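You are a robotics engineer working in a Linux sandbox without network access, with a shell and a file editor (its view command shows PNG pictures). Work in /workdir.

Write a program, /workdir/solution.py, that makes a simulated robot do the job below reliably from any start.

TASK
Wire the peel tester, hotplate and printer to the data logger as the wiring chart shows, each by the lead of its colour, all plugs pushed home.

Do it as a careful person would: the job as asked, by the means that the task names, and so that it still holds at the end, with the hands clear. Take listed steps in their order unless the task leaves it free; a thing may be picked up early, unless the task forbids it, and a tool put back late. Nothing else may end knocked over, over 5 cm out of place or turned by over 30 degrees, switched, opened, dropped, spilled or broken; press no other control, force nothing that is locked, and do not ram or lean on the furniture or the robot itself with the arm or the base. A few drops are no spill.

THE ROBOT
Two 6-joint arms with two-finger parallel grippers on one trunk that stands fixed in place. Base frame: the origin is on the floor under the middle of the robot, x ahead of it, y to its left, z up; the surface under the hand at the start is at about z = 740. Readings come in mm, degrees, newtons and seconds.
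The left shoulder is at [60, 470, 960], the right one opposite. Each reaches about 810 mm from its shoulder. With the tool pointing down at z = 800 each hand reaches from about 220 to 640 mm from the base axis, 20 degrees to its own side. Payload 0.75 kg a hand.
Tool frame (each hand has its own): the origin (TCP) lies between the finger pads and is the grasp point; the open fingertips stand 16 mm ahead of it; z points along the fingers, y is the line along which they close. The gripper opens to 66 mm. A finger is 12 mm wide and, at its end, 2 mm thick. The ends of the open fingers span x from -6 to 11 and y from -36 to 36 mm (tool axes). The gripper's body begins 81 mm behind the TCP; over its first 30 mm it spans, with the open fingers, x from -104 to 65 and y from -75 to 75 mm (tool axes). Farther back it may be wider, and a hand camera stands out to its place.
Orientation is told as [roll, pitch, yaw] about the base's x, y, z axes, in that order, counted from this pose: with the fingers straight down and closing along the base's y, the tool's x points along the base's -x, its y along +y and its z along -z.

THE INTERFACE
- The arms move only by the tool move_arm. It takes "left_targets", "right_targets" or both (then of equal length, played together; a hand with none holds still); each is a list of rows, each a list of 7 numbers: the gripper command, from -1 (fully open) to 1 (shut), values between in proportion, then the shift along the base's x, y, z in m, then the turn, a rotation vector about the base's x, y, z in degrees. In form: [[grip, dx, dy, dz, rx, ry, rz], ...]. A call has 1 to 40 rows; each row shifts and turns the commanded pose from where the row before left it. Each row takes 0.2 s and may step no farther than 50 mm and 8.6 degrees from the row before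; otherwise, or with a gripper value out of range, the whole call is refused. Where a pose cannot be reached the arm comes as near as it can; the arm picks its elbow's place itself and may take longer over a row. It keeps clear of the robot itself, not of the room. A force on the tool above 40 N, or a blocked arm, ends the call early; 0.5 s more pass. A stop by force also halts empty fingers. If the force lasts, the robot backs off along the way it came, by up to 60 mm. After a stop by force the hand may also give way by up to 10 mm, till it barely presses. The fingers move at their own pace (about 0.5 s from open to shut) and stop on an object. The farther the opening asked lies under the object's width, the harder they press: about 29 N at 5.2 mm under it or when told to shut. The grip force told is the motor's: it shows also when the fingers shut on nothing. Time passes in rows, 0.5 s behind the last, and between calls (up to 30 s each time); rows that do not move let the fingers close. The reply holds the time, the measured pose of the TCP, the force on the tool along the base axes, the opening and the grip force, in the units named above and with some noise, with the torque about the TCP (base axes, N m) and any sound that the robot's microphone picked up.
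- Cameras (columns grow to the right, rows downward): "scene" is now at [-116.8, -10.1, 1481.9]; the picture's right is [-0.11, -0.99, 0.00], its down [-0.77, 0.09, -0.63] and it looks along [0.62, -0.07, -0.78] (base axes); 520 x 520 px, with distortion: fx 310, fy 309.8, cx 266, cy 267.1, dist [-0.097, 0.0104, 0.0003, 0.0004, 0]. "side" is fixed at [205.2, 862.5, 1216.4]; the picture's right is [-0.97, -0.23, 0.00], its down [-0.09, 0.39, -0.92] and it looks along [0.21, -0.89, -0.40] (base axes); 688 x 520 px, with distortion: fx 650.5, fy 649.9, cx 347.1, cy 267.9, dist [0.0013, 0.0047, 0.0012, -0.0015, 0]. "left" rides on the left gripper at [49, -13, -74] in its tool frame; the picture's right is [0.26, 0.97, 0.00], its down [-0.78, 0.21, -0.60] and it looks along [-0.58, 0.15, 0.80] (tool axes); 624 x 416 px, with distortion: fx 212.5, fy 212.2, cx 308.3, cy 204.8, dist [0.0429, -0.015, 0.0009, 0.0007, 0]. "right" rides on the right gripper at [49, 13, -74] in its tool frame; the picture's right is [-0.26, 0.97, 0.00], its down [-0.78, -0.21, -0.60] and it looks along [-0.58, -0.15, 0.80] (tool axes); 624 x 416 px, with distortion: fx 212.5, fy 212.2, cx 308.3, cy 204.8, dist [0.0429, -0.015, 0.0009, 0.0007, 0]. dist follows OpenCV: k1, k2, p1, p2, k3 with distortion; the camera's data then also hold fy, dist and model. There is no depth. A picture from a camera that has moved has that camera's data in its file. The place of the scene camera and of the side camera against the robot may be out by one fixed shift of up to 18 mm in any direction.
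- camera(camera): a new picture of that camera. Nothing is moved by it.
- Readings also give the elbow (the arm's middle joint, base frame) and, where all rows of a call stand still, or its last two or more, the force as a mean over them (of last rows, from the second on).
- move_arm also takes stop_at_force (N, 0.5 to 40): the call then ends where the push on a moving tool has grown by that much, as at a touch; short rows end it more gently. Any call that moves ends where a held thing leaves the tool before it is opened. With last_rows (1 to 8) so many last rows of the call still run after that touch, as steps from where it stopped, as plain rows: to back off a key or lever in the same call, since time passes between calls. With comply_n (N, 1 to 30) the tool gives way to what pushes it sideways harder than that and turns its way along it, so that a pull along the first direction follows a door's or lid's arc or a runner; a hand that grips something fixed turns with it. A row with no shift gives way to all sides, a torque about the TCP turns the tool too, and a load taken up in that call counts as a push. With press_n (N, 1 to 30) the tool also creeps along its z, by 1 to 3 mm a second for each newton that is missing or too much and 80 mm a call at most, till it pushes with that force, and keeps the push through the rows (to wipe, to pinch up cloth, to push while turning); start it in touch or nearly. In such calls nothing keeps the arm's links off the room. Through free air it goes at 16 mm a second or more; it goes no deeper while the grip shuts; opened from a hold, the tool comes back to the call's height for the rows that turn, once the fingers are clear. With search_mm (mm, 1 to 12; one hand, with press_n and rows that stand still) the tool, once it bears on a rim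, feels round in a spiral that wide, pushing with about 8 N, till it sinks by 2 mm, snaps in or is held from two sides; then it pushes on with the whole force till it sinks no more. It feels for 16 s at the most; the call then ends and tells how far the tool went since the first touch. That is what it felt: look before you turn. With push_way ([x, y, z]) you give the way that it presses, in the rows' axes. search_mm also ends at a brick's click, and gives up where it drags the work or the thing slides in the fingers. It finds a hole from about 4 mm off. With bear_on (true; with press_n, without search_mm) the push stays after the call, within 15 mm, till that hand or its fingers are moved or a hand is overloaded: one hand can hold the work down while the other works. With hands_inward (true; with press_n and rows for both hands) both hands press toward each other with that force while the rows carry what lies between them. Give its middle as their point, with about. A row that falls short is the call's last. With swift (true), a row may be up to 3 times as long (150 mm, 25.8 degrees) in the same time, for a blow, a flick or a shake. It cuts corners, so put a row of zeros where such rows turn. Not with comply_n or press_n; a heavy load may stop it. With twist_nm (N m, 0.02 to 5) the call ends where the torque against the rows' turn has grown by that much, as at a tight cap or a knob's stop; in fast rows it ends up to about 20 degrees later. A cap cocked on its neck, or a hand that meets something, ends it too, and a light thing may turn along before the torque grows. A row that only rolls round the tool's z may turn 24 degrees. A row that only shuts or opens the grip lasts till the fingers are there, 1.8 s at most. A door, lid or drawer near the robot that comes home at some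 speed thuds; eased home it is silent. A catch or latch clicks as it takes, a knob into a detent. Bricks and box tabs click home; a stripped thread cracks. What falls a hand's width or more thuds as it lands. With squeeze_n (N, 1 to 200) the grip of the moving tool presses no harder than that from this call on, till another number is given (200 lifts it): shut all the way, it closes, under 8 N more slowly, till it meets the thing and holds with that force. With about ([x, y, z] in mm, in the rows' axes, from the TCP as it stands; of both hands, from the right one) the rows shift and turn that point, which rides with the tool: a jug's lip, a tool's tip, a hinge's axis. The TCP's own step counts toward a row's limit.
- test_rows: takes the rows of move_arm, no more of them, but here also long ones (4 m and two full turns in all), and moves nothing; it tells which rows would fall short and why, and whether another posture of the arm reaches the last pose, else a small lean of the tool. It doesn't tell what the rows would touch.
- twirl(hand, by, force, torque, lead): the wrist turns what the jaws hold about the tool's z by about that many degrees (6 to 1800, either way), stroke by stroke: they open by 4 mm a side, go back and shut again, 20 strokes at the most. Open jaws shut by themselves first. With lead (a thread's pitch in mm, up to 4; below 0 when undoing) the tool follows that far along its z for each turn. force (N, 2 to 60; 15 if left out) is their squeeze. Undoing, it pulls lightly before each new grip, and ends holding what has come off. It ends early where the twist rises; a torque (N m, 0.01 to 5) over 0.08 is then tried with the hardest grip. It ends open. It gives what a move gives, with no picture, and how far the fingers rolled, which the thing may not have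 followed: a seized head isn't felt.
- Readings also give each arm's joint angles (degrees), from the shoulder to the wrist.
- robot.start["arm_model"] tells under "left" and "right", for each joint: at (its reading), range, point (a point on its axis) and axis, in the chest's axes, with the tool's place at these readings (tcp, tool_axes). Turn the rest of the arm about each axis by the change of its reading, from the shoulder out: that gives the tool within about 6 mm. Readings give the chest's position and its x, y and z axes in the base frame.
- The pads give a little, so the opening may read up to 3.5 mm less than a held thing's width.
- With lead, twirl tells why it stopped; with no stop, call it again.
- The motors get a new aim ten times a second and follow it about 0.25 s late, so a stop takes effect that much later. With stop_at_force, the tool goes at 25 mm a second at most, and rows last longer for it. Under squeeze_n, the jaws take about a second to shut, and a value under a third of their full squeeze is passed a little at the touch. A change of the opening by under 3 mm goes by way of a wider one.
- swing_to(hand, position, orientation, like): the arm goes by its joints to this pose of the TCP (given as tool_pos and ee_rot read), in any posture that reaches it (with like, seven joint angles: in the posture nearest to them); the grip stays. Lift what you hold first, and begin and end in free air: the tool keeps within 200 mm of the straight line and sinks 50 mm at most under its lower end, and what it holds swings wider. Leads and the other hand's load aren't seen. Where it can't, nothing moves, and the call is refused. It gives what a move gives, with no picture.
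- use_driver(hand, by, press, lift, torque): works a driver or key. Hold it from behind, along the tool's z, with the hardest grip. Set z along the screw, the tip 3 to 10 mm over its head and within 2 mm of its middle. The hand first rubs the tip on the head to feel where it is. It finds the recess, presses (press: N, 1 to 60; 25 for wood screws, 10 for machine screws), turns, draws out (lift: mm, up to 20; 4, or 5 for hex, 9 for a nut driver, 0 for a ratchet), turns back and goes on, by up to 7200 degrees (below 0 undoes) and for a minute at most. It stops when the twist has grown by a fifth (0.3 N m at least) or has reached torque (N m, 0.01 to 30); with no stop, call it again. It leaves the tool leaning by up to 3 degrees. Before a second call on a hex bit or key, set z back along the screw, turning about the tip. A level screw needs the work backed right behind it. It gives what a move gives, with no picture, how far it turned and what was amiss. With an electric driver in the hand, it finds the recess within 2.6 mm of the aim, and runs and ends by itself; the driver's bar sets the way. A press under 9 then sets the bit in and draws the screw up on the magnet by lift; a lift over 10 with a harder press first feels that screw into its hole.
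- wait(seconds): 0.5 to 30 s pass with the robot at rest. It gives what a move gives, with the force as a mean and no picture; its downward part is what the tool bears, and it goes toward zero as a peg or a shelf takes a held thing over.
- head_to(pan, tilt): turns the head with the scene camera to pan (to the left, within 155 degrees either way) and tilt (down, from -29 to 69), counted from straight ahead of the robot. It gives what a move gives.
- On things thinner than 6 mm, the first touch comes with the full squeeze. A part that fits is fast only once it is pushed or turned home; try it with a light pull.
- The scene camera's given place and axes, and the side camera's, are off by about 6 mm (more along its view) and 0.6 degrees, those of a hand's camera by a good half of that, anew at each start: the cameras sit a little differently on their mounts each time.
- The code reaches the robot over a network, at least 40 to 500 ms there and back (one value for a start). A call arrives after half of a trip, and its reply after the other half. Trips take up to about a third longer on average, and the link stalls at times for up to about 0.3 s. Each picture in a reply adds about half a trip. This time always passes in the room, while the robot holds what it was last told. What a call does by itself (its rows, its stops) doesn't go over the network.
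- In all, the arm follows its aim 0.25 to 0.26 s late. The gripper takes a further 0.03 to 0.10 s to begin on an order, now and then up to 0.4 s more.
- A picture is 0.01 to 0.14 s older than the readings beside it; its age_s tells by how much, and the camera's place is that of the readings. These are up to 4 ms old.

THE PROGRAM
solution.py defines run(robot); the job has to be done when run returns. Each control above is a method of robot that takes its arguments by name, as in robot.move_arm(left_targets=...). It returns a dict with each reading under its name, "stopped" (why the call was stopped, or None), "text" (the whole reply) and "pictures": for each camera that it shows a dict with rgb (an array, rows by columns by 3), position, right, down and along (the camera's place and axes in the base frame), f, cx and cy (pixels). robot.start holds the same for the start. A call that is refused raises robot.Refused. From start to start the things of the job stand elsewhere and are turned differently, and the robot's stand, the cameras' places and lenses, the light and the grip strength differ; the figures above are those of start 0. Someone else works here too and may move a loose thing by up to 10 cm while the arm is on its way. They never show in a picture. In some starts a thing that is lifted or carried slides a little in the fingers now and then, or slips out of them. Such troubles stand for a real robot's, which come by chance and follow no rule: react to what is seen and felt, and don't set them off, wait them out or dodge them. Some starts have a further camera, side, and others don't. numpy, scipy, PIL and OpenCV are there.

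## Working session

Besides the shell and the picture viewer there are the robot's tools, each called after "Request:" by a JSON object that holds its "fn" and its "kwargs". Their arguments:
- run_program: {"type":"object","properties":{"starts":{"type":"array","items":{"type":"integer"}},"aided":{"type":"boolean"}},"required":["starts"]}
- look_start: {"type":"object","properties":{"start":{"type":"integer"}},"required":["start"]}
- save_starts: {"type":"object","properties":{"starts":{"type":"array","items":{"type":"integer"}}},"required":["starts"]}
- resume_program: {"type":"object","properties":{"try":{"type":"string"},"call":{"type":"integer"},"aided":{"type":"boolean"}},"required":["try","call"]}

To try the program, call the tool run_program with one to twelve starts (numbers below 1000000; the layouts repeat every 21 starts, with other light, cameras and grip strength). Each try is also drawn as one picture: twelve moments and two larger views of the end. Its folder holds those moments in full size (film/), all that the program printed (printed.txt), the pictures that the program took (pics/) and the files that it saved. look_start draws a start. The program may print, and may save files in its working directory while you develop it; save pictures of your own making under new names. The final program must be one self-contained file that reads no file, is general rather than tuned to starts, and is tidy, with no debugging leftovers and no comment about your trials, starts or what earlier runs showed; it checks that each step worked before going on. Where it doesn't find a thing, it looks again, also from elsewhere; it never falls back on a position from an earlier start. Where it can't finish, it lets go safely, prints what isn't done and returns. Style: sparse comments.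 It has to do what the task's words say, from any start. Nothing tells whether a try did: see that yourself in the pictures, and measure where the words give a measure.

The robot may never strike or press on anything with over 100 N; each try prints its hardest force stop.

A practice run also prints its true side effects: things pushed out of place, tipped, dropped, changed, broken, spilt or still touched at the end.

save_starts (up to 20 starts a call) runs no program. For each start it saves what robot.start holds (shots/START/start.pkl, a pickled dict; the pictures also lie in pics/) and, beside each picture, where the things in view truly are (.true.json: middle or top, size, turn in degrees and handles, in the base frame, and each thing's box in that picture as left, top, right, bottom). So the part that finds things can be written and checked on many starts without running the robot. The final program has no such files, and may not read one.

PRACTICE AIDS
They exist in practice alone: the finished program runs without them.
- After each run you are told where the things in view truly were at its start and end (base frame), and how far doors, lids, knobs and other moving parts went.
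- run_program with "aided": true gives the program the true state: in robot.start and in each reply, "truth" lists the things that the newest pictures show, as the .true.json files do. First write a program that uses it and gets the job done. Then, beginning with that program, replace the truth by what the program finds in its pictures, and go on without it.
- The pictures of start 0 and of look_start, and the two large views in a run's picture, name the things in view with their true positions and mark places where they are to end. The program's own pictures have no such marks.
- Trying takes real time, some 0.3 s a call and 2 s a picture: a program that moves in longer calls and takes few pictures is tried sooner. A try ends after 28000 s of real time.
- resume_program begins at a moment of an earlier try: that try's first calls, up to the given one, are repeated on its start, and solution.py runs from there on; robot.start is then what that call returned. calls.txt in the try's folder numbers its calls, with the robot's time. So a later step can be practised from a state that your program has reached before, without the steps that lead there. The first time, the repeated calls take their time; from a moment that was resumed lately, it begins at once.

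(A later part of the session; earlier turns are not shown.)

```bash
cd /workdir && wc -l src/*.py && cat src/p6_job.py
```

```text
   58 src/dev_rec.py
  171 src/p1_geom.py
  191 src/p2_panel.py
  269 src/p3_arm.py
  249 src/p4_plug.py
   55 src/p4z_chart.py
  172 src/p5_rig.py
  583 src/p6_job.py
 1748 total

# ---------------------------------------------------------------- wiring

TILT = 15.
TILTS = (TILT, 22, 29, 36)
# Places, outward and up from a socket's middle, where a plug's tip is set down in turn to sweep inward for the hole.
PECKS = ((0.9, 0.4), (1.2, 1.6), (1.2, -0.8), (2.8, 0.7), (1.5, 2.8), (-1.3, 0.6), (1.5, -2), (3.5, 2), (3.5, -1))
CARRY_HEIGHT = 75.

# How to take a plug: by which arm, with which pose of the tool in the plug's frame, and to which socket if any.
Way = collections.namedtuple('Way', 'cost arm tool label')


def grasp(tilt=TILT, lean=0., back=False):
    """The tool's pose in the frame of the plug that it is to grasp."""
    turned = Pose(UP * 0.16 * abs(lean), turn([-lean, 0, 0]) @ turn([0, 0, 180 * back]))
    return turned @ tool_pose([-4 - 0.27 * (tilt - TILT), 0, 11.7 - 0.1 * (tilt - TILT)], 0, tilt)


def seat(socket, kind, gap=0., roll=0.):
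    """A plug's frame on the socket's axis, that far from home."""
    return socket @ Pose([-SHAPES[kind][0][0] - gap, 0, 0], turn([roll, 0, 0]))


def width(kind):
    return 2 * SHAPES[kind][0][1]


def above_table(pose, opening, gap):
    """The pose, raised if need be to keep the hand that far over the table."""
    return pose.shifted(UP * max(0, TABLE + gap - (pose @ hand_points(round(opening)))[:, 2].min()))


class Lead:
    def __init__(self, colour, logger_socket, device_socket):
        self.colour, self.labels = colour, (logger_socket, device_socket)
        self.kind = SOCKETS[logger_socket][2]
        self.mishaps = []

    def failures(self, plug):
        """How often a grasp has failed at this place."""
        return sum(norm(plug.frame.p - p) < 12 for p in self.mishaps)


class Job(Rig):
    def __init__(self, robot):
        super().__init__(robot)
        self.plugged, self.fittings = set(), {}

    def empty(self, lead):
        return [label for label in lead.labels if label not in self.plugged]

    def mark(self, label, plugged):
        self.fittings.clear()
        self.plugged.discard(label)
        self.obstacles.pop(label, None)
        if plugged:
            self.plugged.add(label)
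            self.obstacles[label] = (self.socket(label), [(-40, 0, -8, 8, -8, 8)])

    def nearer(self, point):
        return sorted(self.arms.values(), key=lambda arm: norm(arm.chain.points[0] - point))

    # ---- looking

    def coloured(self, view, colour, but=None):
        """A copy of the view with this colour's signal, and with the plugs in the sockets left out."""
        view = copy.copy(view)
        view.signal, view.linear = tint(balanced(view, self.row), colour)
        view.doubt = 1.33 if colour == 'black' else 1.  # shadows blur a black outline
        view.free = view.free.copy()
        for label in self.plugged - {but}:
            kind = SOCKETS[label][2]
            view.hide(seat(self.socket(label), kind) @ np.concatenate(plug_parts(kind)), 1)
        return view

    def lead_signals(self, view):
        """For each colour, how surely each pixel shows it."""
        rgb = balanced(view, self.row)
        return np.dstack([np.clip(3 * tint(rgb, c)[0] - (2 if c == 'black' else 0.9), 0, 1) for c in COLOURS])

    def hints(self, lead, count):
        return spot_plugs(self.coloured(self.scene, lead.colour), self.row, count)

    def peek(self, frame, across, tilts=(32, 20, 45)):
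        """A near view of this place, from beside the heading across if it can be."""
        yaws = sorted(range(-75, 76, 25), key=lambda yaw: abs(yaw) / 300 + abs(np.cos(np.radians(yaw - across))))
        for arm, yaw, tilt in itertools.product(self.nearer(frame.p), yaws, tilts):
            pose = self.aim(arm, frame.p, 145, yaw, tilt)
            if arm.reach(pose, 66, 10) is not None:
                return self.visit(arm, pose, low=65)

    def find_plugs(self, lead):
        """A view with loose plugs of the lead. Looks where the head sees some, from two sides, then all over."""
        self.overview()
        hints = [frame for _, frame in self.hints(lead, 4)]
        looks = [(hint, heading(hint.R[:, 0]) + angle) for angle in (0, 65) for hint in hints]
        looks += [(lying(self.row @ Pose([x, y, 0]), lead.kind), 90)
                  for k, y in enumerate(range(-480, 481, 160)) for x in (-70, -160, -250)[::(-1) ** k]]
        best = (0.35, None, [])
        for count, (frame, across) in enumerate(looks, 1):
            view = self.peek(frame, across)
            if view is None:
                continue
            plugs = loose_plugs(self.coloured(view, lead.colour), self.row, lead.kind)
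            note('plugs', frame.p.round(), [(p.frame.p.round(1), turn_of(p.frame.R).round(), round(p.share, 2)) for p in plugs])  #dbg
            for plug in plugs:
                plug.share -= 0.15 * lead.failures(plug) * (plug.share < 0.85)
            top = max((plug.share for plug in plugs), default=0)
            if top > best[0]:
                best = (top, view, [plug for plug in plugs if plug.share > min(0.7, top - 0.05)])
            if best[0] > (0.8 if count < 3 else 0.6):
                break
        return best[1:]

    # ---- choosing a grasp

    def fitting(self, arm, label, tool):
        """Cost and roll at which the arm, holding a plug by this grasp, best gets it into the socket."""
        kind, options = SOCKETS[label][2], []
        for roll in (0,) if kind == 'net' else range(0, -36 * arm.side, -7 * arm.side):
            home = seat(self.socket(label), kind, -1, roll)
            # The wrist gives under the push, which brings the hand nearer to the instrument.
            bent = home @ Pose(R=turn([0, 6, 0])) @ tool
            q = arm.reach(home @ tool, 24, 2)
            if q is not None and q[2] > 48 and clearance(bent @ hand_points(14), self.obstacles) > 2.5:
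                options.append((abs(roll) / 15 + max(0, 72 - q[2]) / 4, roll))
        return min(options, default=(np.inf, None))

    def usual_fitting(self, arm, label, tilt):
        if (arm.hand, label, tilt) not in self.fittings:
            cost, roll = self.fitting(arm, label, grasp(tilt))
            self.fittings[arm.hand, label, tilt] = (cost + abs(tilt - TILT) / 7, roll)
        return self.fittings[arm.hand, label, tilt]

    @staticmethod
    def can_grasp(arm, pose, margin=2.5):
        return all(arm.reach(*way) is not None for way in (
            (pose, 16, min(margin, 1.5)), (above_table(pose, 26, 1), 26, margin), (pose.shifted(35 * UP), 30, margin + 1.5)))

    def direct_way(self, frame, labels, leans=(0, 6, 12, 18, 24)):
        """The cheapest way by which a plug lying there goes straight into one of the sockets."""
        ways = [(self.usual_fitting(arm, label, tilt)[0] + lean / 6 + 3 * labels.index(label), arm, tilt, sign * lean, label)
                for arm in self.arms.values() for label in labels for tilt in TILTS
                for lean in leans for sign in ((1, -1) if lean else (1,))]
        for cost, arm, tilt, lean, label in sorted(ways, key=lambda way: way[0]):
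            if cost < 12 and self.can_grasp(arm, frame @ grasp(tilt, lean)):
                return Way(cost, arm, grasp(tilt, lean), label)

    def any_way(self, frame, tilts=(TILT, 3, 27)):
        for lean, back, tilt in itertools.product((0, 8, -8, 16, -16, 25, -25, 33, -33), (0, 1), tilts):
            for arm in self.nearer(frame.p):
                if self.can_grasp(arm, frame @ grasp(tilt, lean, back)):
                    return Way(12 + abs(lean) / 4, arm, grasp(tilt, lean, back), None)

    def best_way(self, plug, lead):
        frame = self.settled(plug).frame
        return self.direct_way(frame, self.empty(lead)) or self.any_way(frame)

    def choose(self, view, plugs, lead):
        """The plug to go for, and the way to take it if there is one."""
        clutter, choices = self.lead_signals(view).max(2), []
        for plug in plugs:
            way = self.best_way(plug, lead)
            cost = (way.cost if way else 30) + 6 * lead.failures(plug)
            cost += 4 * sum(self.finger_room(view, clutter, plug, side)[0] for side in (1, -1))
            # A plug next to the instruments or the table's edge is harder to get once the other end has moved.
            choices.append((cost - abs((self.row.inv() @ plug.frame.p)[0] + 190) / 8, plug, way))
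        return min(choices, key=lambda choice: choice[0])[1:]

    @staticmethod
    def settled(plug):
        """Takes the plug to lie flat on the table, as far as the views agree with that."""
        flat = lying(plug.frame, plug.kind)
        off, spread = np.abs(plug.frame.nudge_to(flat)), np.sqrt(np.diag(plug.cover))
        fits = off < np.maximum(2 * spread, [0, 0, 2, 10, 3, 0])
        return plug.drawn_to(flat, np.where(fits, [1e3, 1e3, 0.8 if fits[3:5].all() else 1e3, 1, 0.7, 1e3], 1e3))

    @staticmethod
    def finger_room(view, clutter, plug, side):
        """How cluttered the best place for a finger on that side is, and its gap from the plug."""
        view = copy.copy(view)
        view.free = view.free.copy()
        view.hide(plug.frame @ np.concatenate(plug_parts(plug.kind)[:2]), 2)
        costs = []
        for gap in (7, 5, 3.5, 2, 0.5):
            place = lattice(range(-9, 4, 3), side * (width(plug.kind) / 2 + gap + np.array([0, 1.5, 3])), (0,))
            uv = view.project(plug.frame @ place)
            seen = view.at(uv, view.free) > 0.99
            costs.append((np.mean(np.where(seen, view.at(uv, clutter), 0.3)) + 0.015 * abs(gap - 7), gap))
        return min(costs)

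    def crossing(self, views, frames, plug, colour):
        """For each frame, how much lead, in cubic mm, may run through the air where the fingers would come down."""
        column = lattice(range(-12, 5, 2), range(-14, 15, 2), range(8, 40, 2))
        points = np.array([lying(frame, 'jack') @ column for frame in frames])
        shown = np.ones(points.shape[:2] + (len(COLOURS),))
        for view in views:
            own = copy.copy(view)
            own.free = np.ones_like(view.free)
            for part in plug_parts(plug.kind):
                own.hide(plug.frame @ part, 3)
            for frame in frames[1:]:
                own.hide(frame @ lattice((-12, 8), (-4, 4), (-6, 0)), 3)
            signals, uv = self.lead_signals(view) * view.free[..., None], view.project(points)
            signals[..., list(COLOURS).index(colour)] *= own.free
            shown = np.minimum(shown, np.stack([view.at(uv, signal) for signal in cv2.split(signals)], -1))
        return 8 * np.sum(shown.max(2) > 0.5, 1)

    # ---- handling

    def hover(self, arm, pose, colour):
        """Brings the half open hand over pose and looks."""
        self.take(arm)
        arm.asked_opening = 30.
        self.travel(arm, pose.shifted(35 * UP), low=CARRY_HEIGHT, rest=2)
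        return self.coloured(arm.look(), colour)

    def come_down(self, arm, goal, narrow):
        """Lowers the fingers around what lies at goal. They narrow before the last millimetres if they lean."""
        clear = above_table(goal, arm.asked_opening, 0.5)
        arm.go(clear.shifted(11 * UP), step=12)
        for _ in range(2):
            miss = arm.line_up(clear, -UP, 11)
            if not 2 < norm(miss) < 6:
                break
        note('down', miss, arm.asked_opening, (clear.p - goal.p)[2], arm.force)  #dbg
        if norm(miss) > 6:
            raise Trouble('something is in the way of the fingers')
        if norm(clear.p - goal.p) > 0.7:
            arm.open(narrow)
            arm.go(above_table(goal, narrow, 0.), margin=-5)

    def pick(self, plug, way, lead, first_view):
        """Grasps the plug after a look from above. Gives the way used, or None if the fingers cannot get at it."""
        for _ in range(2):
            view = self.hover(way.arm, self.settled(plug).frame @ way.tool, lead.colour)
            seen = plug.loosened([1, 1, 1, 0.3, 0.3, 0.3]).fitted(view, start=match_plug(view, [plug.frame], plug.kind, 12))
            note('above', seen.frame.p, turn_of(lying(seen.frame, seen.kind).R.T @ seen.frame.R), seen.share, filling(view, plug))  #dbg
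            if seen.share > 0.6:
                plug = seen
            elif plug.share < 0.75 or filling(view, plug) < 0.4:
                raise Trouble('no %s plug lies there now' % lead.colour)
            if self.can_grasp(way.arm, self.settled(plug).frame @ way.tool, 0.8):
                break
            way = self.best_way(plug, lead)
            if way is None:
                return None
        else:
            self.hover(way.arm, self.settled(plug).frame @ way.tool, lead.colour)
        plug = self.settled(plug)
        crossing = self.crossing([first_view, view], [plug.frame], plug, lead.colour)[0]
        clutter = self.lead_signals(view).max(2)
        costs, (left, right) = zip(*(self.finger_room(view, clutter, plug, side) for side in (1, -1)))
        note('  room', crossing, np.array(costs), left, right)  #dbg
        if crossing > 120 or (max(costs) > 0.52 and lead.failures(plug) != 3):
            return None
        way.arm.asked_opening = width(plug.kind) + left + right
        self.come_down(way.arm, plug.frame @ Pose([0, (left - right) / 2, 0]) @ way.tool,
                       width(plug.kind) + 3 + abs(left - right))
        self.close(way.arm, plug, lead.colour)
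        return way

    def close(self, arm, plug, colour):
        """Shuts the fingers on the plug, which they centre and square, and measures how it sits between them."""
        arm.open(0)
        if arm.opening > width(plug.kind) + 1.5:
            note('  wide', arm.opening)  #dbg
            # A lead that lies beside the plug is caught too, unless the fingertips pass over it.
            arm.open(arm.opening + 5)
            arm.line_up(arm.pose.shifted(2.5 * UP), UP, 2.5)
            arm.open(0)
        held = plug.seen_from(arm.pose)
        ahead = held.frame.R[:, 0] * [1, 0, 1] / norm(held.frame.R[::2, 0])
        across = np.array([0, np.sign(held.frame.R[1, 1]), 0])
        centred = Pose(held.frame.p * [1, 0, 1], np.array([ahead, across, np.cross(ahead, across)]).T)
        cover = held.cover * np.outer(*[[1, 0, 1, 0, 1, 0]] * 2)
        arm.held = Plug(plug.kind, centred, cover).loosened([0.3, 1, 0.3, 1.5, 0.7, 0.7])
        self.check_hold(arm)
        view = self.in_hand(arm, arm.look(), colour)
        seen = arm.held.fitted(view, (4, 2, 2))
        note('hold', arm.opening, seen.frame.p, arm.held.frame.nudge_to(seen.frame), seen.share, filling(view, seen))  #dbg
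        if seen.share > 0.37:
            arm.held = seen
        if (seen.share <= 0.37 and filling(view, arm.held) < 0.3) or arm.held.frame.p[2] > 17:
            arm.held = None
            raise Trouble('the fingers have no good hold of a %s plug' % colour)

    @staticmethod
    def check_hold(arm):
< truncated lines 301-306 >
... a plug of that colour between the fingers."""
        view = self.coloured(view, colour)
        if colour != 'black':
            view.free[:] = 1
        view.pose = arm.mount
        return view

    def release(self, arm):
        arm.held = None
        arm.open(arm.opening + 11)
        back = arm.pose.shifted(-25 * arm.pose.R[:, 2])
        arm.go(back, back.shifted(25 * UP), step=13, margin=-20, rest=0)

    def clear_spots(self, arm, frame, lead, stretch):
        """Places for the held plug with the tool's poses there: clear, near its socket and with the lead trailing."""
        wanted, plug = self.socket(self.empty(lead)[0]).p, arm.pose @ frame
        tied = [self.socket(label) @ [-60, 0, 0] for label in lead.labels if label in self.plugged]
        length, weight = (400, 6) if stretch else (200, 1)
        root = tied[0] if tied and stretch else plug @ [-length, 0, 0]
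        grid = table_grid(self.row, 2, 5)
        crowd = cv2.GaussianBlur(strands(self.scene, self.row, grid), (0, 0), 7)
        spots = []
        for point, crowded in zip(grid[30:112:10, 60:-60:10].reshape(-1, 3), crowd[30:112:10, 60:-60:10].ravel()):
            if (norm((point - arm.chain.points[0])[:2]) < 680 and all(norm(point - p) < max(length + 20, 350) for p in tied)
                    and all(norm(point - p) > 30 for p in lead.mishaps)):
                cost = 12 * crowded + abs(point[1] - wanted[1]) / 120 + abs((self.row.inv() @ point)[0] + 180) / 250
                for yaw in range(-135, 136, 45):
                    bend = max(0, length - norm(point - root)) + abs(wrap(yaw - heading(point - root)))
                    spots.append((cost + (abs(yaw) + abs(yaw - heading(plug.R[:, 0]))) / 150 + weight * bend / 120, point, yaw))
        for _, point, yaw in sorted(spots, key=lambda spot: spot[0]):
            spot = lying(level(point, yaw), lead.kind)
            goal = above_table(spot @ frame.inv(), arm.opening + 11, 1.5).shifted((8 if stretch else 1) * UP)
            if self.can_grasp(arm, goal) and abs(arm.reach(goal, 16, 1.5)[5] - arm.q[5]) < 200:
                yield spot, goal

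    def put_down(self, arm, frame, lead, stretch=False):
        """Lays the plug, which has that frame in the tool's axes, where it can best be taken to its socket from."""
        chosen = None
        for spot, goal in itertools.islice(self.clear_spots(arm, frame, lead, stretch), 150):
            chosen = chosen or goal
            if self.direct_way(spot, self.empty(lead)[:1], (0,)):
                chosen = goal
                break
        if chosen is None:
            raise Trouble('there is no room to put the plug down')
        note('put down', (chosen @ frame).p, heading((chosen @ frame).R[:, 0]), stretch)  #dbg
        self.travel(arm, chosen.shifted(50 * UP), step=25, low=CARRY_HEIGHT, rest=0)
        arm.go(chosen, step=10, margin=-5)
        self.release(arm)

    def drag(self, plug, lead, view):
        """Draws out by its lead a plug that cannot be grasped where it lies, and lays it on a clear spot."""
        frames = trace_lead(self.coloured(view, lead.colour), plug)
        second = self.peek(frames[:5][-1], heading(view.pose.R[:, 2]), (5, 20))
        costs = self.crossing([view, second] if second else [view], frames, plug, lead.colour) / 50
        clutter, beside = self.lead_signals(view).max(2), lattice(range(-9, 4, 3), (-12, -9, -6, 6, 9, 12), (-3,))
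        costs += [30 * view.at(view.project(frame @ beside), clutter).mean() for frame in frames]
        costs += np.abs(np.arange(len(frames)) - 2 * max(0, lead.failures(plug) - 2))
        note('drag', np.round(costs))  #dbg
        for k in np.argsort(costs):
            frame, way = frames[k], self.any_way(frames[k], (3, TILT))
            if way:
                break
        else:
            raise Trouble('the %s lead is out of reach' % lead.colour)
        arm, tool = way.arm, way.tool
        view = self.hover(arm, frame @ tool, lead.colour)
        sides = np.arange(-14, 15.)
        signal = view.at(view.project(frame @ lattice(range(-8, 1, 2), sides, (-2,))), view.signal)
        ridge = np.convolve(signal.reshape(-1, len(sides)).mean(0), np.ones(5) / 5, 'same') - np.abs(sides) / 50
        arm.asked_opening = 20.
        self.come_down(arm, frame @ Pose([0, sides[ridge.argmax()], 0]) @ tool, 10)
        arm.open(0)
        note('  pinch', k, sides[ridge.argmax()], arm.opening)  #dbg
        if arm.opening < 1.5:
            raise Trouble('the fingers missed the %s lead' % lead.colour)
        pose = arm.pose
        out = pose.shifted(5 * UP - 40 * frame.R[:, 0])
        if arm.plan([out], 10, 2) is None:
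            out = pose.shifted(5 * UP - 30 * self.row.R[:, 0])
        arm.go(out, out.shifted(40 * UP), step=10, margin=-5, rest=0)
        self.put_down(arm, pose.inv() @ frame @ Pose([min(20 + 8 * k, 45), 0, 0]), lead)

    # ---- plugging in

    def sight_socket(self, arm, label, colour):
        """Looks past the held plug. Notes a slip in the fingers, and gives the socket's frame as seen from here."""
        view = arm.look()
        self.check_hold(arm)
        before = arm.held
        after = before.loosened([2.5, 0.2, 2, 0.3, 3, 0.2]).fitted(self.in_hand(arm, view, colour), (14, 9, 5, 3, 2))
        ends = np.array(SHAPES[before.kind][0]) * [[1, 0, 1], [-1, 0, -1]]
        moved = np.diff([view.project(view.tool @ plug.frame @ ends)[:, 1] for plug in (before, after)], axis=0)[0]
        note('  slip?', moved, before.frame.nudge_to(after.frame)[::2], after.share)  #dbg
        if after.share > 0.45 and np.abs(moved).max() > 3:
            arm.held = after
        for part in plug_parts(arm.held.kind):
            view.hide(view.tool @ arm.held.frame @ part, 2)
        self.sight(view, (4, 2), (3, 3, 3, 1, 1, 1))
        name = SOCKETS[label][0]
        lever = self.frames[name].inv() @ self.socket(label)
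        frame, _, count = track_panel(view, self.panels[name], self.frames[name], (4, 2), (1, 1, 1, 0.1, 0.1, 0.1))
        note('  socket', count, self.socket(label).nudge_to(frame @ lever)[:3])  #dbg
        return frame @ lever

    def insert(self, arm, label, lead):
        kind, length = lead.kind, 2 * SHAPES[lead.kind][1][0]
        socket, way = self.socket(label), self.socket(label).R[:, 0]
        roll = self.fitting(arm, label, arm.held.frame.inv())[1]
        if roll is None:
            raise Trouble('%s is out of reach' % label)

        def before(gap, up=0.):
            return seat(socket, kind, length + gap, roll).shifted(up * UP) @ arm.held.frame.inv()

        def tip():
            return socket.inv() @ arm.pose @ arm.held.frame @ [SHAPES[kind][0][0] + length, 0, 0]

        self.travel(arm, before(22, 28), step=25, low=CARRY_HEIGHT, rest=2)
        for count, (outward, up) in enumerate(PECKS):
            if count % 3 == 0:
                if count:
                    arm.go(before(15), before(22, 28), step=12, margin=-5, rest=2)
                socket = self.sight_socket(arm, label, lead.colour)
                checkpoint(self, 'insert ' + label)  #dbg
                arm.go(before(15, 14), before(15), step=10, margin=-2)
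            arm.line_up(before(9.5), way)
            for depth in (-7, -5, -3):
                arm.creep(socket.R @ (([depth, outward * arm.side, up] - tip()) * [1, 0.8, 0.8]))
            start = tip()  #dbg
            snapped = arm.shove(way, 28, 2.6 - tip()[0], -0.6 * arm.side * socket.R[:, 1])
            note('  push', arm.hand, label, count, snapped, start, tip(), roll, arm.q[2], arm.opening)  #dbg
            self.check_hold(arm)
            if snapped:
                self.mark(label, True)
                return self.release(arm)
            depth = tip()[0]
            arm.go(arm.pose.shifted(-(max(depth, 0) + 10) * way), step=6, margin=-20, rest=0)
            if depth > 5 and count > 0:
                break
        raise Trouble('the %s plug did not go into %s' % (lead.colour, label))

    def recover(self, lead):
        """Frees the hands after a step that failed."""
        for arm in self.arms.values():
            try:
                if arm.held and self.empty(lead):
                    self.check_hold(arm)
                    arm.go(arm.pose.shifted(-15 * self.row.R[:, 0]), step=8, margin=-20, rest=0)
                    self.put_down(arm, arm.held.frame, lead)
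            except Trouble:
                pass
            try:
                if arm.asked_opening < 30 or arm.stopped:
                    self.release(arm)
            except Trouble:
                pass

    def advance(self, plug, way, lead, view):
        """Plugs the plug in, or brings it nearer to that."""
        way = way and lead.failures(plug) < 2 and self.pick(plug, way, lead, view)
        if not way:
            return self.drag(plug, lead, view)
        arm = way.arm
        arm.go(arm.pose.shifted(40 * UP), step=15, margin=-5, rest=0)
        self.check_hold(arm)
        if lead.kind == 'net' and arm.opening < 12.8:
            # A curl in its lead stands a flat plug on edge; with the lead laid straight it falls flat.
            note('tip', arm.opening)  #dbg
            lead.mishaps.append(plug.frame.p)
            self.put_down(arm, arm.held.frame, lead, stretch=True)
        elif way.label:
            self.insert(arm, way.label, lead)
        else:
            self.put_down(arm, arm.held.frame, lead)

    def wire(self, lead, attempts=9):
        for _ in range(attempts):
            if not self.empty(lead):
                return
            checkpoint(self, '%s %s' % (lead.colour, self.empty(lead)))  #dbg
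            plug = None
            try:
                view, plugs = self.find_plugs(lead)
                if not plugs:
                    return
                plug, way = self.choose(view, plugs, lead)
                note('way', way and way.arm.hand, way and way.label, plug.frame.p, way and turn_of(way.tool.R @ TOOL_DOWN).round())  #dbg
                self.advance(plug, way, lead, view)
            except Trouble as trouble:
                note('TROUBLE', str(trouble)[:110])  #dbg
                if plug:
                    lead.mishaps.append(plug.frame.p)
                self.recover(lead)

    def order(self, leads):
        """The order in which wired leads least cover loose plugs, and the middle where plugs change hands."""
        self.overview()
        to_row = self.row.inv()
        plugs = {lead: [to_row @ frame.p for _, frame in self.hints(lead, 2)] for lead in leads}
        spans = {lead: sorted((to_row @ self.socket(label).p)[1] for label in lead.labels) for lead in leads}

        def hindrance(first, later):
            low, high = spans[first]
            middle = max(0, min(high, 100) - max(low, -100)) / 200
            cost = 0
            for x, y, _ in plugs[later]:
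                covered = np.clip((45 - max(low - y, y - high) + min(x + 80, 0) / 4) / 30, 0, 1)
                far_sockets = sum(y * end < 0 and abs(end) > 80 for end in spans[later])
                cost += covered * np.interp(x, (-130, -60), (1, 2.5)) + middle * far_sockets / 2 + x / 2000
            return cost

        costs = {pair: hindrance(*pair) for pair in itertools.permutations(leads, 2)}
        return min(itertools.permutations(leads), key=lambda order: sum(map(costs.get, itertools.combinations(order, 2))))

    # ---- checking

    def gap(self, label, colour):
        """How far from home the socket's plug shows: infinite if the socket is bare, None if that cannot be seen."""
        name, u, kind = SOCKETS[label]
        for across in (90, 45, 135):
            view = self.peek(seat(self.socket(label), kind), across, (15, 30))
            if view is None:
                continue
            self.sight(view, (4, 2), (3, 3, 3, 1, 1, 1))
            home, shown = seat(self.socket(label), kind), self.coloured(view, colour, label)
            plug = Plug(kind, home, [4, 0.7, 0.7, 15, 1, 1]).fitted(shown, (9, 5, 3, 2))
            bare = len(match_patches(view, self.panels[name], self.frames[name], 3, [(u, 0, 10, 10)])[0])
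            note('  gap', label, bare, filling(shown, plug), plug.share, home.nudge_to(plug.frame))  #dbg
            if filling(shown, plug) > 0.6 and plug.share > 0.3 and not bare:
                return -home.nudge_to(plug.frame)[0]
            if filling(shown, plug) < 0.4 and bare:
                return np.inf

    def reseat(self, label):
        """Feels for the socket's plug and presses it home. Tells whether it was loose or gone."""
        socket, kind = self.socket(label), SOCKETS[label][2]
        self.mark(label, False)
        (_, roll), arm, tilt = min(((self.usual_fitting(arm, label, tilt), arm, tilt) for arm in self.arms.values()
                                    for tilt in TILTS), key=lambda way: way[0][0])
        there = True
        try:
            if roll is None:
                raise Trouble('%s is out of reach' % label)
            goal = seat(socket, kind, 2, roll) @ grasp(tilt).shifted(-UP)
            self.take(arm)
            arm.asked_opening = 24.
            self.travel(arm, goal.shifted(-40 * goal.R[:, 2]), low=CARRY_HEIGHT, rest=0)
            arm.go(goal, step=12, margin=-2)
            arm.open(0)
            there = abs(arm.opening - width(kind)) < 3.5
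            if there:
                arm.brace(socket.R[:, 0])
            loose = not there or arm.shove(socket.R[:, 0], 22)
            note('  reseat', label, arm.opening, loose)  #dbg
            self.release(arm)
            return loose
        finally:
            self.mark(label, there)

    def check_plugs(self, leads):
        """Looks at every socket. Feels the doubtful ones until each plug that was heard to pop out is accounted for."""
        ends = {label: lead for lead in leads for label in lead.labels if label in self.plugged}
        gaps = {label: self.gap(label, ends[label].colour) for label in sorted(ends, key=lambda label: self.socket(label).p[1])}
        loose = sum(arm.pops for arm in self.arms.values())
        for arm in self.arms.values():
            arm.pops = 0
        for gap, label in sorted(((1.5 if gap is None else gap, label) for label, gap in gaps.items()), reverse=True):
            try:
                if gap == np.inf:
                    self.mark(label, False)
                    loose -= 1
                elif loose > 0:
                    loose -= self.reseat(label)
            except Trouble as trouble:
                note('TROUBLE', label, str(trouble)[:110])  #dbg
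                self.recover(ends[label])

    def wire_all(self, leads):
        note('order', [lead.colour for lead in leads])  #dbg
        for _ in range(4):
            for lead in leads:
                self.wire(lead)
            checkpoint(self, 'check')  #dbg
            self.check_plugs(leads)
            note('missing', [label for label in SOCKETS if label not in self.plugged])  #dbg
            if not any(map(self.empty, leads)):
                break
```

```bash
cd /workdir && cat src/p5_rig.py src/p3_arm.py
```

```text
# ---------------------------------------------------------------- the rig

class Rig:
    def __init__(self, robot):
        self.robot = robot
        self.frames = {}
        self.obstacles = {'room': (Pose(), ROOM)}
        self.scene_error = Pose()
        self.arms = {hand: Arm(robot, hand, self.obstacles) for hand in HANDS}
        self.panels = {name: Panel(name) for name in PANELS}
        self.calibration = Calibration(self.arms.values(), self.frames)

    def park(self, arm):
        here, rest = arm.pose, tool_pose([320, 490 * arm.side, TABLE + 220])
        if norm(here.p - rest.p) > 40:
            self.travel(arm, rest, low=130, rest=0)

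    def route(self, arm, goal, step=40., low=0.):
        """Poses on a way to goal: straight if that is clear, else higher up or farther back."""
        here = arm.pose
        for height, back in itertools.product((low, low + 45, 120, 170, 0), (0, 40, 90)):
            ends = [Pose([p.p[0] - back, p.p[1], max(p.p[2], TABLE + height)], p.R) for p in (here, goal)]
            goals = [p for p, q in zip(ends, (here, goal)) if norm(p.p - q.p) > 1] + [goal]
            if arm.plan(goals, step) is not None:
                return goals

    def travel(self, arm, goal, step=40., low=0., **options):
        for _ in range(2):
            goals = self.route(arm, goal, step, low)
            if goals is None:
                raise Trouble('the %s arm has no way there' % arm.hand)
            arm.go(*goals, step=step, **options)
            if norm(arm.pose.p - goal.p) < 25:
                return
        raise Trouble('the %s arm did not get there' % arm.hand)

    def take(self, arm):
        """Gets the other arm out of this one's way."""
        for other in self.arms.values():
            if other is not arm:
                self.park(other)

    def overview(self):
        for arm in self.arms.values():
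            self.park(arm)
        self.scene = View(self.robot.camera(camera='scene')['pictures']['scene'], np.inf)
        self.scene.pose = self.scene_error.inv() @ self.scene.pose

    def register_scene(self):
        """Corrects the head camera's place by where it sees the panels."""
        self.overview()
        view, eye = self.scene, Pose(self.scene.pose.p)
        found = [(frame, *search_panel(view, self.panels[name], frame, 40, (0,), (0,), (0,)))
                 for name, frame in self.frames.items()]
        pairs = np.array([(frame.p, seen.p) for frame, score, seen in found if score > 0.5])
        if len(pairs) > 2:
            moved = fit_points(view, eye, pairs[:, 0] - eye.p, view.project(pairs[:, 1]), [9] * 3 + [0.3] * 3)[0]
            self.scene_error = moved @ eye.inv()

    @property
    def row(self):
        return self.frames[LOGGER]

    def socket(self, label):
        name, u, _ = SOCKETS[label]
        return self.frames[name] @ Pose([0, -u, 0])

    def sight(self, view, reaches=(6, 2), spread=(6, 6, 6, 2, 2, 2)):
        """Feeds the known panels in this view to the calibration."""
        total = 0
        for name, frame in list(self.frames.items()):
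            frame, information, count = track_panel(view, self.panels[name], frame, reaches, spread)
            if count >= 4:
                note('  sight', name, count, self.frames[name].nudge_to(frame))  #dbg
                self.calibration.add(view, name, frame, information)
                total += count
        if total:
            self.calibrate(view)
        return total

    def discover(self, view, name, guess, *search):
        panel = self.panels[name]
        score, frame = search_panel(view, panel, guess, *search)
        if score < 0.5:
            return False
        frame, information, count = track_panel(view, panel, frame, (8, 4, 2), [20, 20, 20, 6, 6, 6])
        note('  discover', name, score, count, len(panel.patches), frame.p, turn_of(frame.R))  #dbg
        if count < 0.7 * len(panel.patches):
            return False
        self.calibration.add(view, name, frame, information)
        self.calibrate(view)
        return True

    def calibrate(self, view):
        self.calibration.solve()
        self.obstacles.update({name: (frame, CASINGS[name]) for name, frame in self.frames.items()})
        view.arm.place(view)

    def aim(self, arm, target, distance, yaw, tilt, lean=0.):
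        """The tool's pose from which target shows beside the fingers, at that distance from the camera."""
        R = tool_pose(target, yaw, tilt, lean).R
        return Pose(target - R @ (arm.mount.p + distance * np.array([-0.2, -0.05 * arm.side, 0.98])), R)

    def visit(self, arm, pose, low=0.):
        """A view from that pose, if the arm gets there."""
        if arm.reach(pose, 66, 10) is not None:
            self.take(arm)
            arm.asked_opening = 66.
            with contextlib.suppress(Trouble):
                self.travel(arm, pose, low=low, rest=2)
                return arm.look()

    def find_logger(self, arm):
        for x, y, yaw in ((370, 60, 0), (430, 60, 0), (370, 150, 10), (370, 0, -15), (310, 60, 0), (400, -60, 0)):
            view = self.visit(arm, tool_pose([x, y * arm.side, TABLE + 150], yaw * arm.side, 55))
            if view is None:
                continue
            if LOGGER in self.frames:
                guess, depths, yaws = self.row, (-15, 0, 15), (-5, 0, 5)
            else:
                guess, depths, yaws = level([x, 0, TABLE + SOCKET_HEIGHT], 0), np.arange(40, 250, 16), range(-15, 16, 6)
            if self.discover(view, LOGGER, guess, 160, depths, (-5, 0, 5), yaws):
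                return
        raise Trouble('the data logger was not found')

    def survey(self, arm, shift):
        """Finds the instruments on this arm's side and calibrates the arm on them."""
        self.find_logger(arm)
        side = arm.side
        for along, distance, yaw, tilt, lean in ((20, 170, -10, 58, 0), (60, 170, 15, 45, 20), (60, 190, -30, 38, -10),
                                                 (190, 180, 10, 55, 0), (290, 180, 18, 55, 0), (380, 180, 27, 55, 0),
                                                 (300, 200, 35, 40, 0), (330, 200, -25, 35, 0)):
            place = self.row @ Pose([0, (along + shift) * side, 0])
            view = self.visit(arm, self.aim(arm, place.p, distance, heading(place.R[:, 0]) + yaw * side, tilt, lean * side))
            note('survey', arm.hand, along, view is not None)  #dbg
            if view is None:
                continue
            self.sight(view, (10, 4, 2), (10, 10, 10, 4, 4, 4))
            for name in PANELS:
                if name not in self.frames and along > 150:
                    self.discover(view, name, place, 110, (-28, -14, 0, 14, 28), (0,), (-6, 0, 6))

    def find_instruments(self):
        self.overview()
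        for shift in (0, 45, -45):
            for arm in self.arms.values():
                self.survey(arm, shift)
            if len(self.frames) == len(PANELS):
                return self.register_scene()
        raise Trouble('not all of the instruments were found')

    def chart_views(self, chart):
        self.overview()
        yield self.scene
        for tilt, distance, across in ((50, 330, -50), (40, 280, -100), (58, 380, 0), (45, 260, 30)):
            for arm in self.arms.values():
                yield self.visit(arm, self.aim(arm, chart @ [0, across, 0], distance, -8 * arm.side, tilt))

    def read_wiring(self):
        """Reads the chart behind the logger from ever more places until it is clear. Gives colour and sockets by lead."""
        chart = self.row @ Pose([255, 0, 130], turn([0, 30, 0]))
        same_kind = [[SOCKETS[a][2] == SOCKETS[b][2] for b in LOGGER_SOCKETS] for a in DEVICE_SOCKETS]
        readings = []
        for view in filter(None, self.chart_views(chart)):
            readings.append(read_chart(view, chart))
            sockets, colours = np.sum(readings, axis=0)
            (sockets, socket_margin), (colours, colour_margin) = best_match(sockets + same_kind), best_match(colours)
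            note('wiring', sockets, socket_margin, colours, colour_margin)  #dbg
            if socket_margin > 0.09 and colour_margin > 1:
                return [(list(COLOURS)[c], LOGGER_SOCKETS[s], d) for c, s, d in zip(colours, sockets, DEVICE_SOCKETS)]
        raise Trouble('the wiring chart could not be read')

# ---------------------------------------------------------------- arms

# Friction lets each joint rest this far behind its command, in degrees.
PLAY = np.array([0.2, 0.75, 0.45, 0.16, 0.18, 0.16])
STIFFNESS = np.array([5., 5.2, 5.2, 1.5, 2.7, 1.5])  # N m per degree

# Convex parts of a finger in the tool's axes: x, y inside and outside of the shut finger, z.
FINGER = ([(8, 0.4, 2.8, 15.5), (-1, 0.4, 2.8, 15.5), (20, 5.7, 23, -37.5), (20, 6.8, 20, -59), (-24.7, 6.6, 20, -55.7)],
          [(23, 6.4, 25.3, -60), (28, 6.4, 25.3, -54), (28, 6.4, 25.3, -47), (23, 6.4, 25.3, -41), (16, 6.4, 25.3, -40)],
          [(21, 6.8, 25, -56), (20.4, 8, 25, -79), (-8.3, 7, 25, -65), (-24.7, 6.6, 20, -55.7)])

# Boxes, as spans in x, y and z: the walls and the robot's trunk in base axes, the gripper's body in the tool's axes,
# the instruments in their panels' axes.
ROOM = ((-1e3, 1e3, 690, 1e3, 0, 2e3), (-1e3, 1e3, -1e3, -690, 0, 2e3), (-1e3, 181, -1e3, 1e3, 0, 915))
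GRIPPER = ((-32, 32, -75, 75, -111, -81), (30, 68, -35, 35, -111, -68), (-104, -32, -35, 35, -111, -85))
CASINGS = {'PEEL TESTER': ((0, 130, -125, 125, -35, 35), (10, 130, -123, 123, 35, 80)),
           LOGGER: ((0, 130, -133, 133, -35, 41), (125, 250, -200, 200, -35, 260)),
           'HOTPLATE': ((0, 130, -66, 66, -35, 35), (8, 130, -60, 60, 35, 56)),
           'PRINTER': ((0, 130, -46, 46, -35, 35), (18, 130, -38, 38, 35, 64))}


@functools.lru_cache
def hand_points(opening):
    t = np.linspace(0, 1, 7)[:, None, None, None]
    parts = [finger_corners(part, side, opening) for part in FINGER for side in (1, -1)]
    parts += [np.array(list(itertools.product(b[:2], b[2:4], b[4:])), float) for b in GRIPPER]
    return np.unique(np.concatenate([(p[:, None] * t + p * (1 - t)).reshape(-1, 3) for p in parts]).round(), axis=0)


def finger_corners(part, side, opening):
    return np.array([[x, side * (y + opening / 2), z] for x, *ys, z in part for y in ys])


def clearance(points, obstacles):
    """Least distance from the points to the obstacles, each a frame and boxes in it, or to 2 mm under the table."""
    gap = points[:, 2].min() - TABLE + 2
    for frame, boxes in obstacles.values():
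        local = frame.inv() @ points
        for box in np.array(boxes):
            gap = min(gap, np.maximum(box[::2] - local, local - box[1::2]).max(1).min())
    return gap


class Trouble(Exception):
    """A step did not work."""


class Arm:
    """One arm, moved by true poses: readings corrected by joint offsets, commands by the joints' play."""

    def __init__(self, robot, hand, obstacles):
        self.robot, self.hand, self.side, self.obstacles = robot, hand, SIDE[hand], obstacles
        self.held = None
        self.chain = Chain(robot.start, hand)
        self.offsets, self.slack = np.zeros(6), np.zeros(6)
        self.asked_opening, self.pops = 66., 0
        self.read(robot.start)
        self.given_mount = self.chain.forward(self.q)[0].inv() @ View(robot.start['pictures'][hand]).pose
        self.mount = self.given_mount

    def read(self, reply):
        angles = Rotation.from_euler('xyz', reply[self.hand + '_ee_rot'], degrees=True)
        tool = Pose(reply[self.hand + '_tool_pos'], angles.as_matrix() @ TOOL_DOWN)
        self.q = self.chain.inverse(tool, np.array(reply[self.hand + '_joint angles'])[self.chain.used])[0]
        self.force = np.array(reply.get(self.hand + '_mean force', reply[self.hand + '_contact_force']), float)
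        self.opening = reply[self.hand + '_opening']
        self.stopped = reply['stopped']
        self.pops += str(reply.get('heard')).count('pop')

    @property
    def pose(self):
        return self.at(self.q)

    def at(self, q):
        return self.chain.forward(q + self.offsets)[0]

    def solve(self, goal, *seeds):
        """Joint readings for goal, with the elbow up and the wrist neither straight nor flipped over."""
        for seed in seeds:
            q, miss = self.chain.inverse(goal, seed + self.offsets)
            if q[4] < 0:
                q[3:] = q[3] + 180, -q[4], q[5] + 180
                q, miss = self.chain.inverse(goal, q)
            q = wrap(q - self.offsets)
            inside = np.all((q > self.chain.limits[:, 0] + 3) & (q < self.chain.limits[:, 1] - 3))
            if miss < 0.5 and inside and q[2] > 25 and abs(q[3]) < 125 and q[4] > 10:
                return q

    def reach(self, goal, opening, margin=3.):
        """Joint readings for goal, if the arm can work there with the hand clear."""
        if clearance(goal @ hand_points(opening), self.obstacles) >= margin:
            q = self.solve(goal, self.chain.q0)
            if q is not None and 32 < q[2] < 148 and q[4] > 14:
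                return q

    def plan(self, goals, step=30., margin=20.):
        """Joint readings along a clear way through the goals, or None."""
        path = [self.q]
        for goal in goals:
            first = path[-1]
            last = self.solve(goal, first, self.chain.q0)
            if last is None:
                return None
            count = int(max(norm(goal.p - self.at(first).p) / step, np.abs(last - first).max() / 7.5)) + 1
            path += [first + t * (last - first) for t in np.arange(1, count + 1) / count]
        hand = hand_points(round(self.opening if self.held else self.asked_opening))
        if self.held:
            hand = np.r_[hand, self.held.frame @ plug_parts(self.held.kind)[2]]
        places = [self.at(q) @ hand for q in path]
        gaps = np.array([clearance(place, self.obstacles) for place in places])
        run = np.r_[0, np.cumsum(norm(np.diff(places, axis=0), axis=2).mean(1))]
        needed = np.minimum(np.minimum(gaps[0] + 0.1 * run, max(gaps[-1], 3) + 0.1 * (run[-1] - run)) - 1.5, margin)
        return path if np.all(gaps >= needed) else None

    def send(self, commands, rest=1, **options):
        """Runs through these joint commands, of which the first is the present one."""
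        grip = float(np.clip(1 - self.asked_opening / 33, -1, 1))
        poses = [self.chain.forward(q)[0] for q in commands]
        rows = []
        for a, b in zip(poses, poses[1:]):
            shift, spin = b.p - a.p, turn_of(b.R @ a.R.T)
            count = int(max(norm(shift) / 49, norm(spin) / 8.4)) + 1
            rows += [[grip] + (np.r_[shift / 1000, spin] / count).tolist()] * count
        rows += [[grip] + [0.] * 6] * rest
        for first in range(0, len(rows), 40):
            reply = self.robot.move_arm(**{self.hand + '_targets': rows[first:first + 40]}, **options)
            self.read(reply)
            if self.stopped:
                break
        return reply

    def check(self):
        if self.stopped:
            self.slack = np.zeros(6)
            raise Trouble('the %s arm was stopped: %s' % (self.hand, self.stopped))

    def go(self, *goals, step=30., margin=0., **options):
        path = self.plan(goals, step, margin)
        if path is None:
            raise Trouble('the %s arm cannot go there' % self.hand)
        commands, run = [self.q + self.slack], np.zeros(6)
        for a, b in zip(path, path[1:]):
            run = np.where((b - a) * run >= 0, run, 0) + b - a
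            self.slack = self.slack + (PLAY * np.sign(run) - self.slack) * np.clip(np.abs(run) / 0.1 - 0.3, 0, 1)
            commands.append(b + self.slack)
        self.send(commands, **options)
        self.check()

    def line_up(self, goal, way, back=8.):
        """Backs off and comes to goal along way with every joint sliding. Gives what is left of the way."""
        end = self.solve(goal, self.q)
        start = self.solve(goal.shifted(-back * way), self.q)
        if end is None or start is None:
            raise Trouble('the %s arm cannot go there' % self.hand)
        sense = np.where(end >= start, 1, -1)
        start = end - sense * np.maximum(np.abs(end - start), 0.25)
        commands = [self.q + self.slack, start - sense * PLAY]
        self.slack = sense * PLAY
        self.send(commands + [start + t * (end - start) + self.slack for t in (0.1, 0.5, 0.8, 1)])
        self.check()
        miss = goal.p - self.pose.p
        if norm(miss) > 6:
            self.slack = self.slack + end - self.q
        return miss

    def command(self, joints):
        """Sets the joints' command. Tells whether a snap was heard."""
        start = self.q + self.slack
        reply = self.send([start, (start + joints) / 2, joints])
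        self.slack = joints - self.q
        self.check()
        return 'snap' in str(reply.get('heard'))

    def creep(self, shift, push=(0, 0, 0)):
        """Shifts the command, and adds what the soft joints need to push harder by so many newtons."""
        J = self.chain.forward(self.q)[1]
        return self.command(self.q + self.slack + np.linalg.solve(J, np.r_[shift, 0, 0, 0])
                            + np.degrees(J[:3].T @ push) / 1000 / STIFFNESS)

    def brace(self, way):
        """Takes up the joints' play for a move along way."""
        self.command(self.q + PLAY * np.tanh(30 * np.linalg.solve(self.chain.forward(self.q)[1], np.r_[way, 0, 0, 0])))

    def shove(self, way, limit, entry=-np.inf, sweep=0.):
        """Pushes along way in short steps, harder where it stalls. Up to entry it only sweeps lightly sideways.
        Tells whether something snapped in."""
        start, aim, gone, force, snaps = self.pose.p, 0., -2., 0., []
        while len(snaps) < 25 and not any(snaps[:-1]):
            last, gone = gone, (self.pose.p - start) @ way
            more = 4. * (gone - last < 1.2)
            if more and (force > (7 if gone < entry else 40) or -self.force @ way > limit):
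                break
            snaps.append(self.creep((gone + 2.5 - aim) * way + sweep * (0 < gone < entry), more * way))
            aim, force = gone + 2.5, force + more
        note('  shove', len(snaps), any(snaps), gone, force, self.force)  #dbg
        return self.command(self.q) or any(snaps)

    def open(self, opening, **options):
        self.asked_opening = opening
        self.send([self.q], rest=2, **options)

    def look(self):
        view = View(self.robot.camera(camera=self.hand)['pictures'][self.hand])
        view.q = self.chain.inverse(view.pose @ self.given_mount.inv(), self.q)[0]
        view.arm, view.opening = self, self.opening
        self.place(view)
        return view

    def place(self, view):
        view.tool = self.at(view.q)
        view.pose = view.tool @ self.mount
        view.free[:] = 1
        t = np.linspace(0, 1, 9)[:, None, None, None]
        for side, part in itertools.product((1, -1), FINGER):
            corners = finger_corners(part, side, view.opening)
            view.hide(view.tool @ (corners[:, None] * t + corners * (1 - t)).reshape(-1, 3))


def carried(point, frame):
    """Turns a shift and a turn about point, in base axes, into a nudge of frame."""
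    A = np.kron(np.eye(2), frame.R.T)
    A[:3, 3:] = -frame.R.T @ np.radians(skew(frame.p - point))
    return A


class Calibration:
    """Joint offsets, camera mounts and panel places that best explain all views of the panels."""

    def __init__(self, arms, frames):
        self.arms, self.frames, self.sightings = list(arms), frames, []

    def add(self, view, name, frame, information):
        self.frames.setdefault(name, level(frame.p, heading(frame.R[:, 0])))
        self.sightings.append((view.arm, view.q, name, view.pose.inv() @ frame, information))

    def solve(self, rounds=4):
        names = list(self.frames)
        size = 12 * len(self.arms) + 4 * len(names)
        stiffness = 1 / np.square(([1.5] * 3 + [3.] * 3 + [3.] * 3 + [0.4] * 3) * len(self.arms)
                                  + [1e3, 1e3, 0.7, 1e2] * len(names))
        for _ in range(rounds):
            away = [np.r_[a.offsets, a.given_mount.nudge_to(a.mount)] for a in self.arms]
            away += [[0, 0, self.frames[n].p[2] - TABLE - SOCKET_HEIGHT, 0] for n in names]
            H, g = np.diag(stiffness), -stiffness * np.concatenate(away)
            self.misfits = []
            for arm, q, name, seen, information in self.sightings:
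                tool, slopes = arm.chain.forward(q + arm.offsets)
                camera, frame = tool @ arm.mount, self.frames[name]
                miss = (camera @ seen).nudge_to(frame)
                by_camera = carried(camera.p, frame)
                J = np.zeros((6, size))
                i, k = 12 * self.arms.index(arm), 12 * len(self.arms) + 4 * names.index(name)
                J[:, i:i + 6] = -carried(tool.p, frame) @ slopes
                J[:, i + 6:i + 12] = -by_camera @ np.kron(np.eye(2), camera.R)
                J[:, k:k + 4] = carried(frame.p, frame)[:, [0, 1, 2, 5]]
                noise = by_camera @ np.diag(np.square([0.3] * 3 + [0.12] * 3)) @ by_camera.T
                W = information @ np.linalg.inv(np.eye(6) + noise @ information)
                self.misfits.append(miss @ W @ miss)
                W = W / (1 + self.misfits[-1] / 15)
                H += J.T @ W @ J
                g -= J.T @ W @ miss
            step = np.linalg.solve(H, g)
            for i, arm in enumerate(self.arms):
                arm.offsets = arm.offsets + step[12 * i:12 * i + 6]
                arm.mount = arm.mount.nudged(step[12 * i + 6:12 * i + 12])
            for name, d in zip(names, step[12 * len(self.arms):].reshape(-1, 4)):
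                self.frames[name] = level(self.frames[name].p + d[:3], heading(self.frames[name].R[:, 0]) + d[3])
        self.spread = np.sqrt(np.diag(np.linalg.inv(H)))
```

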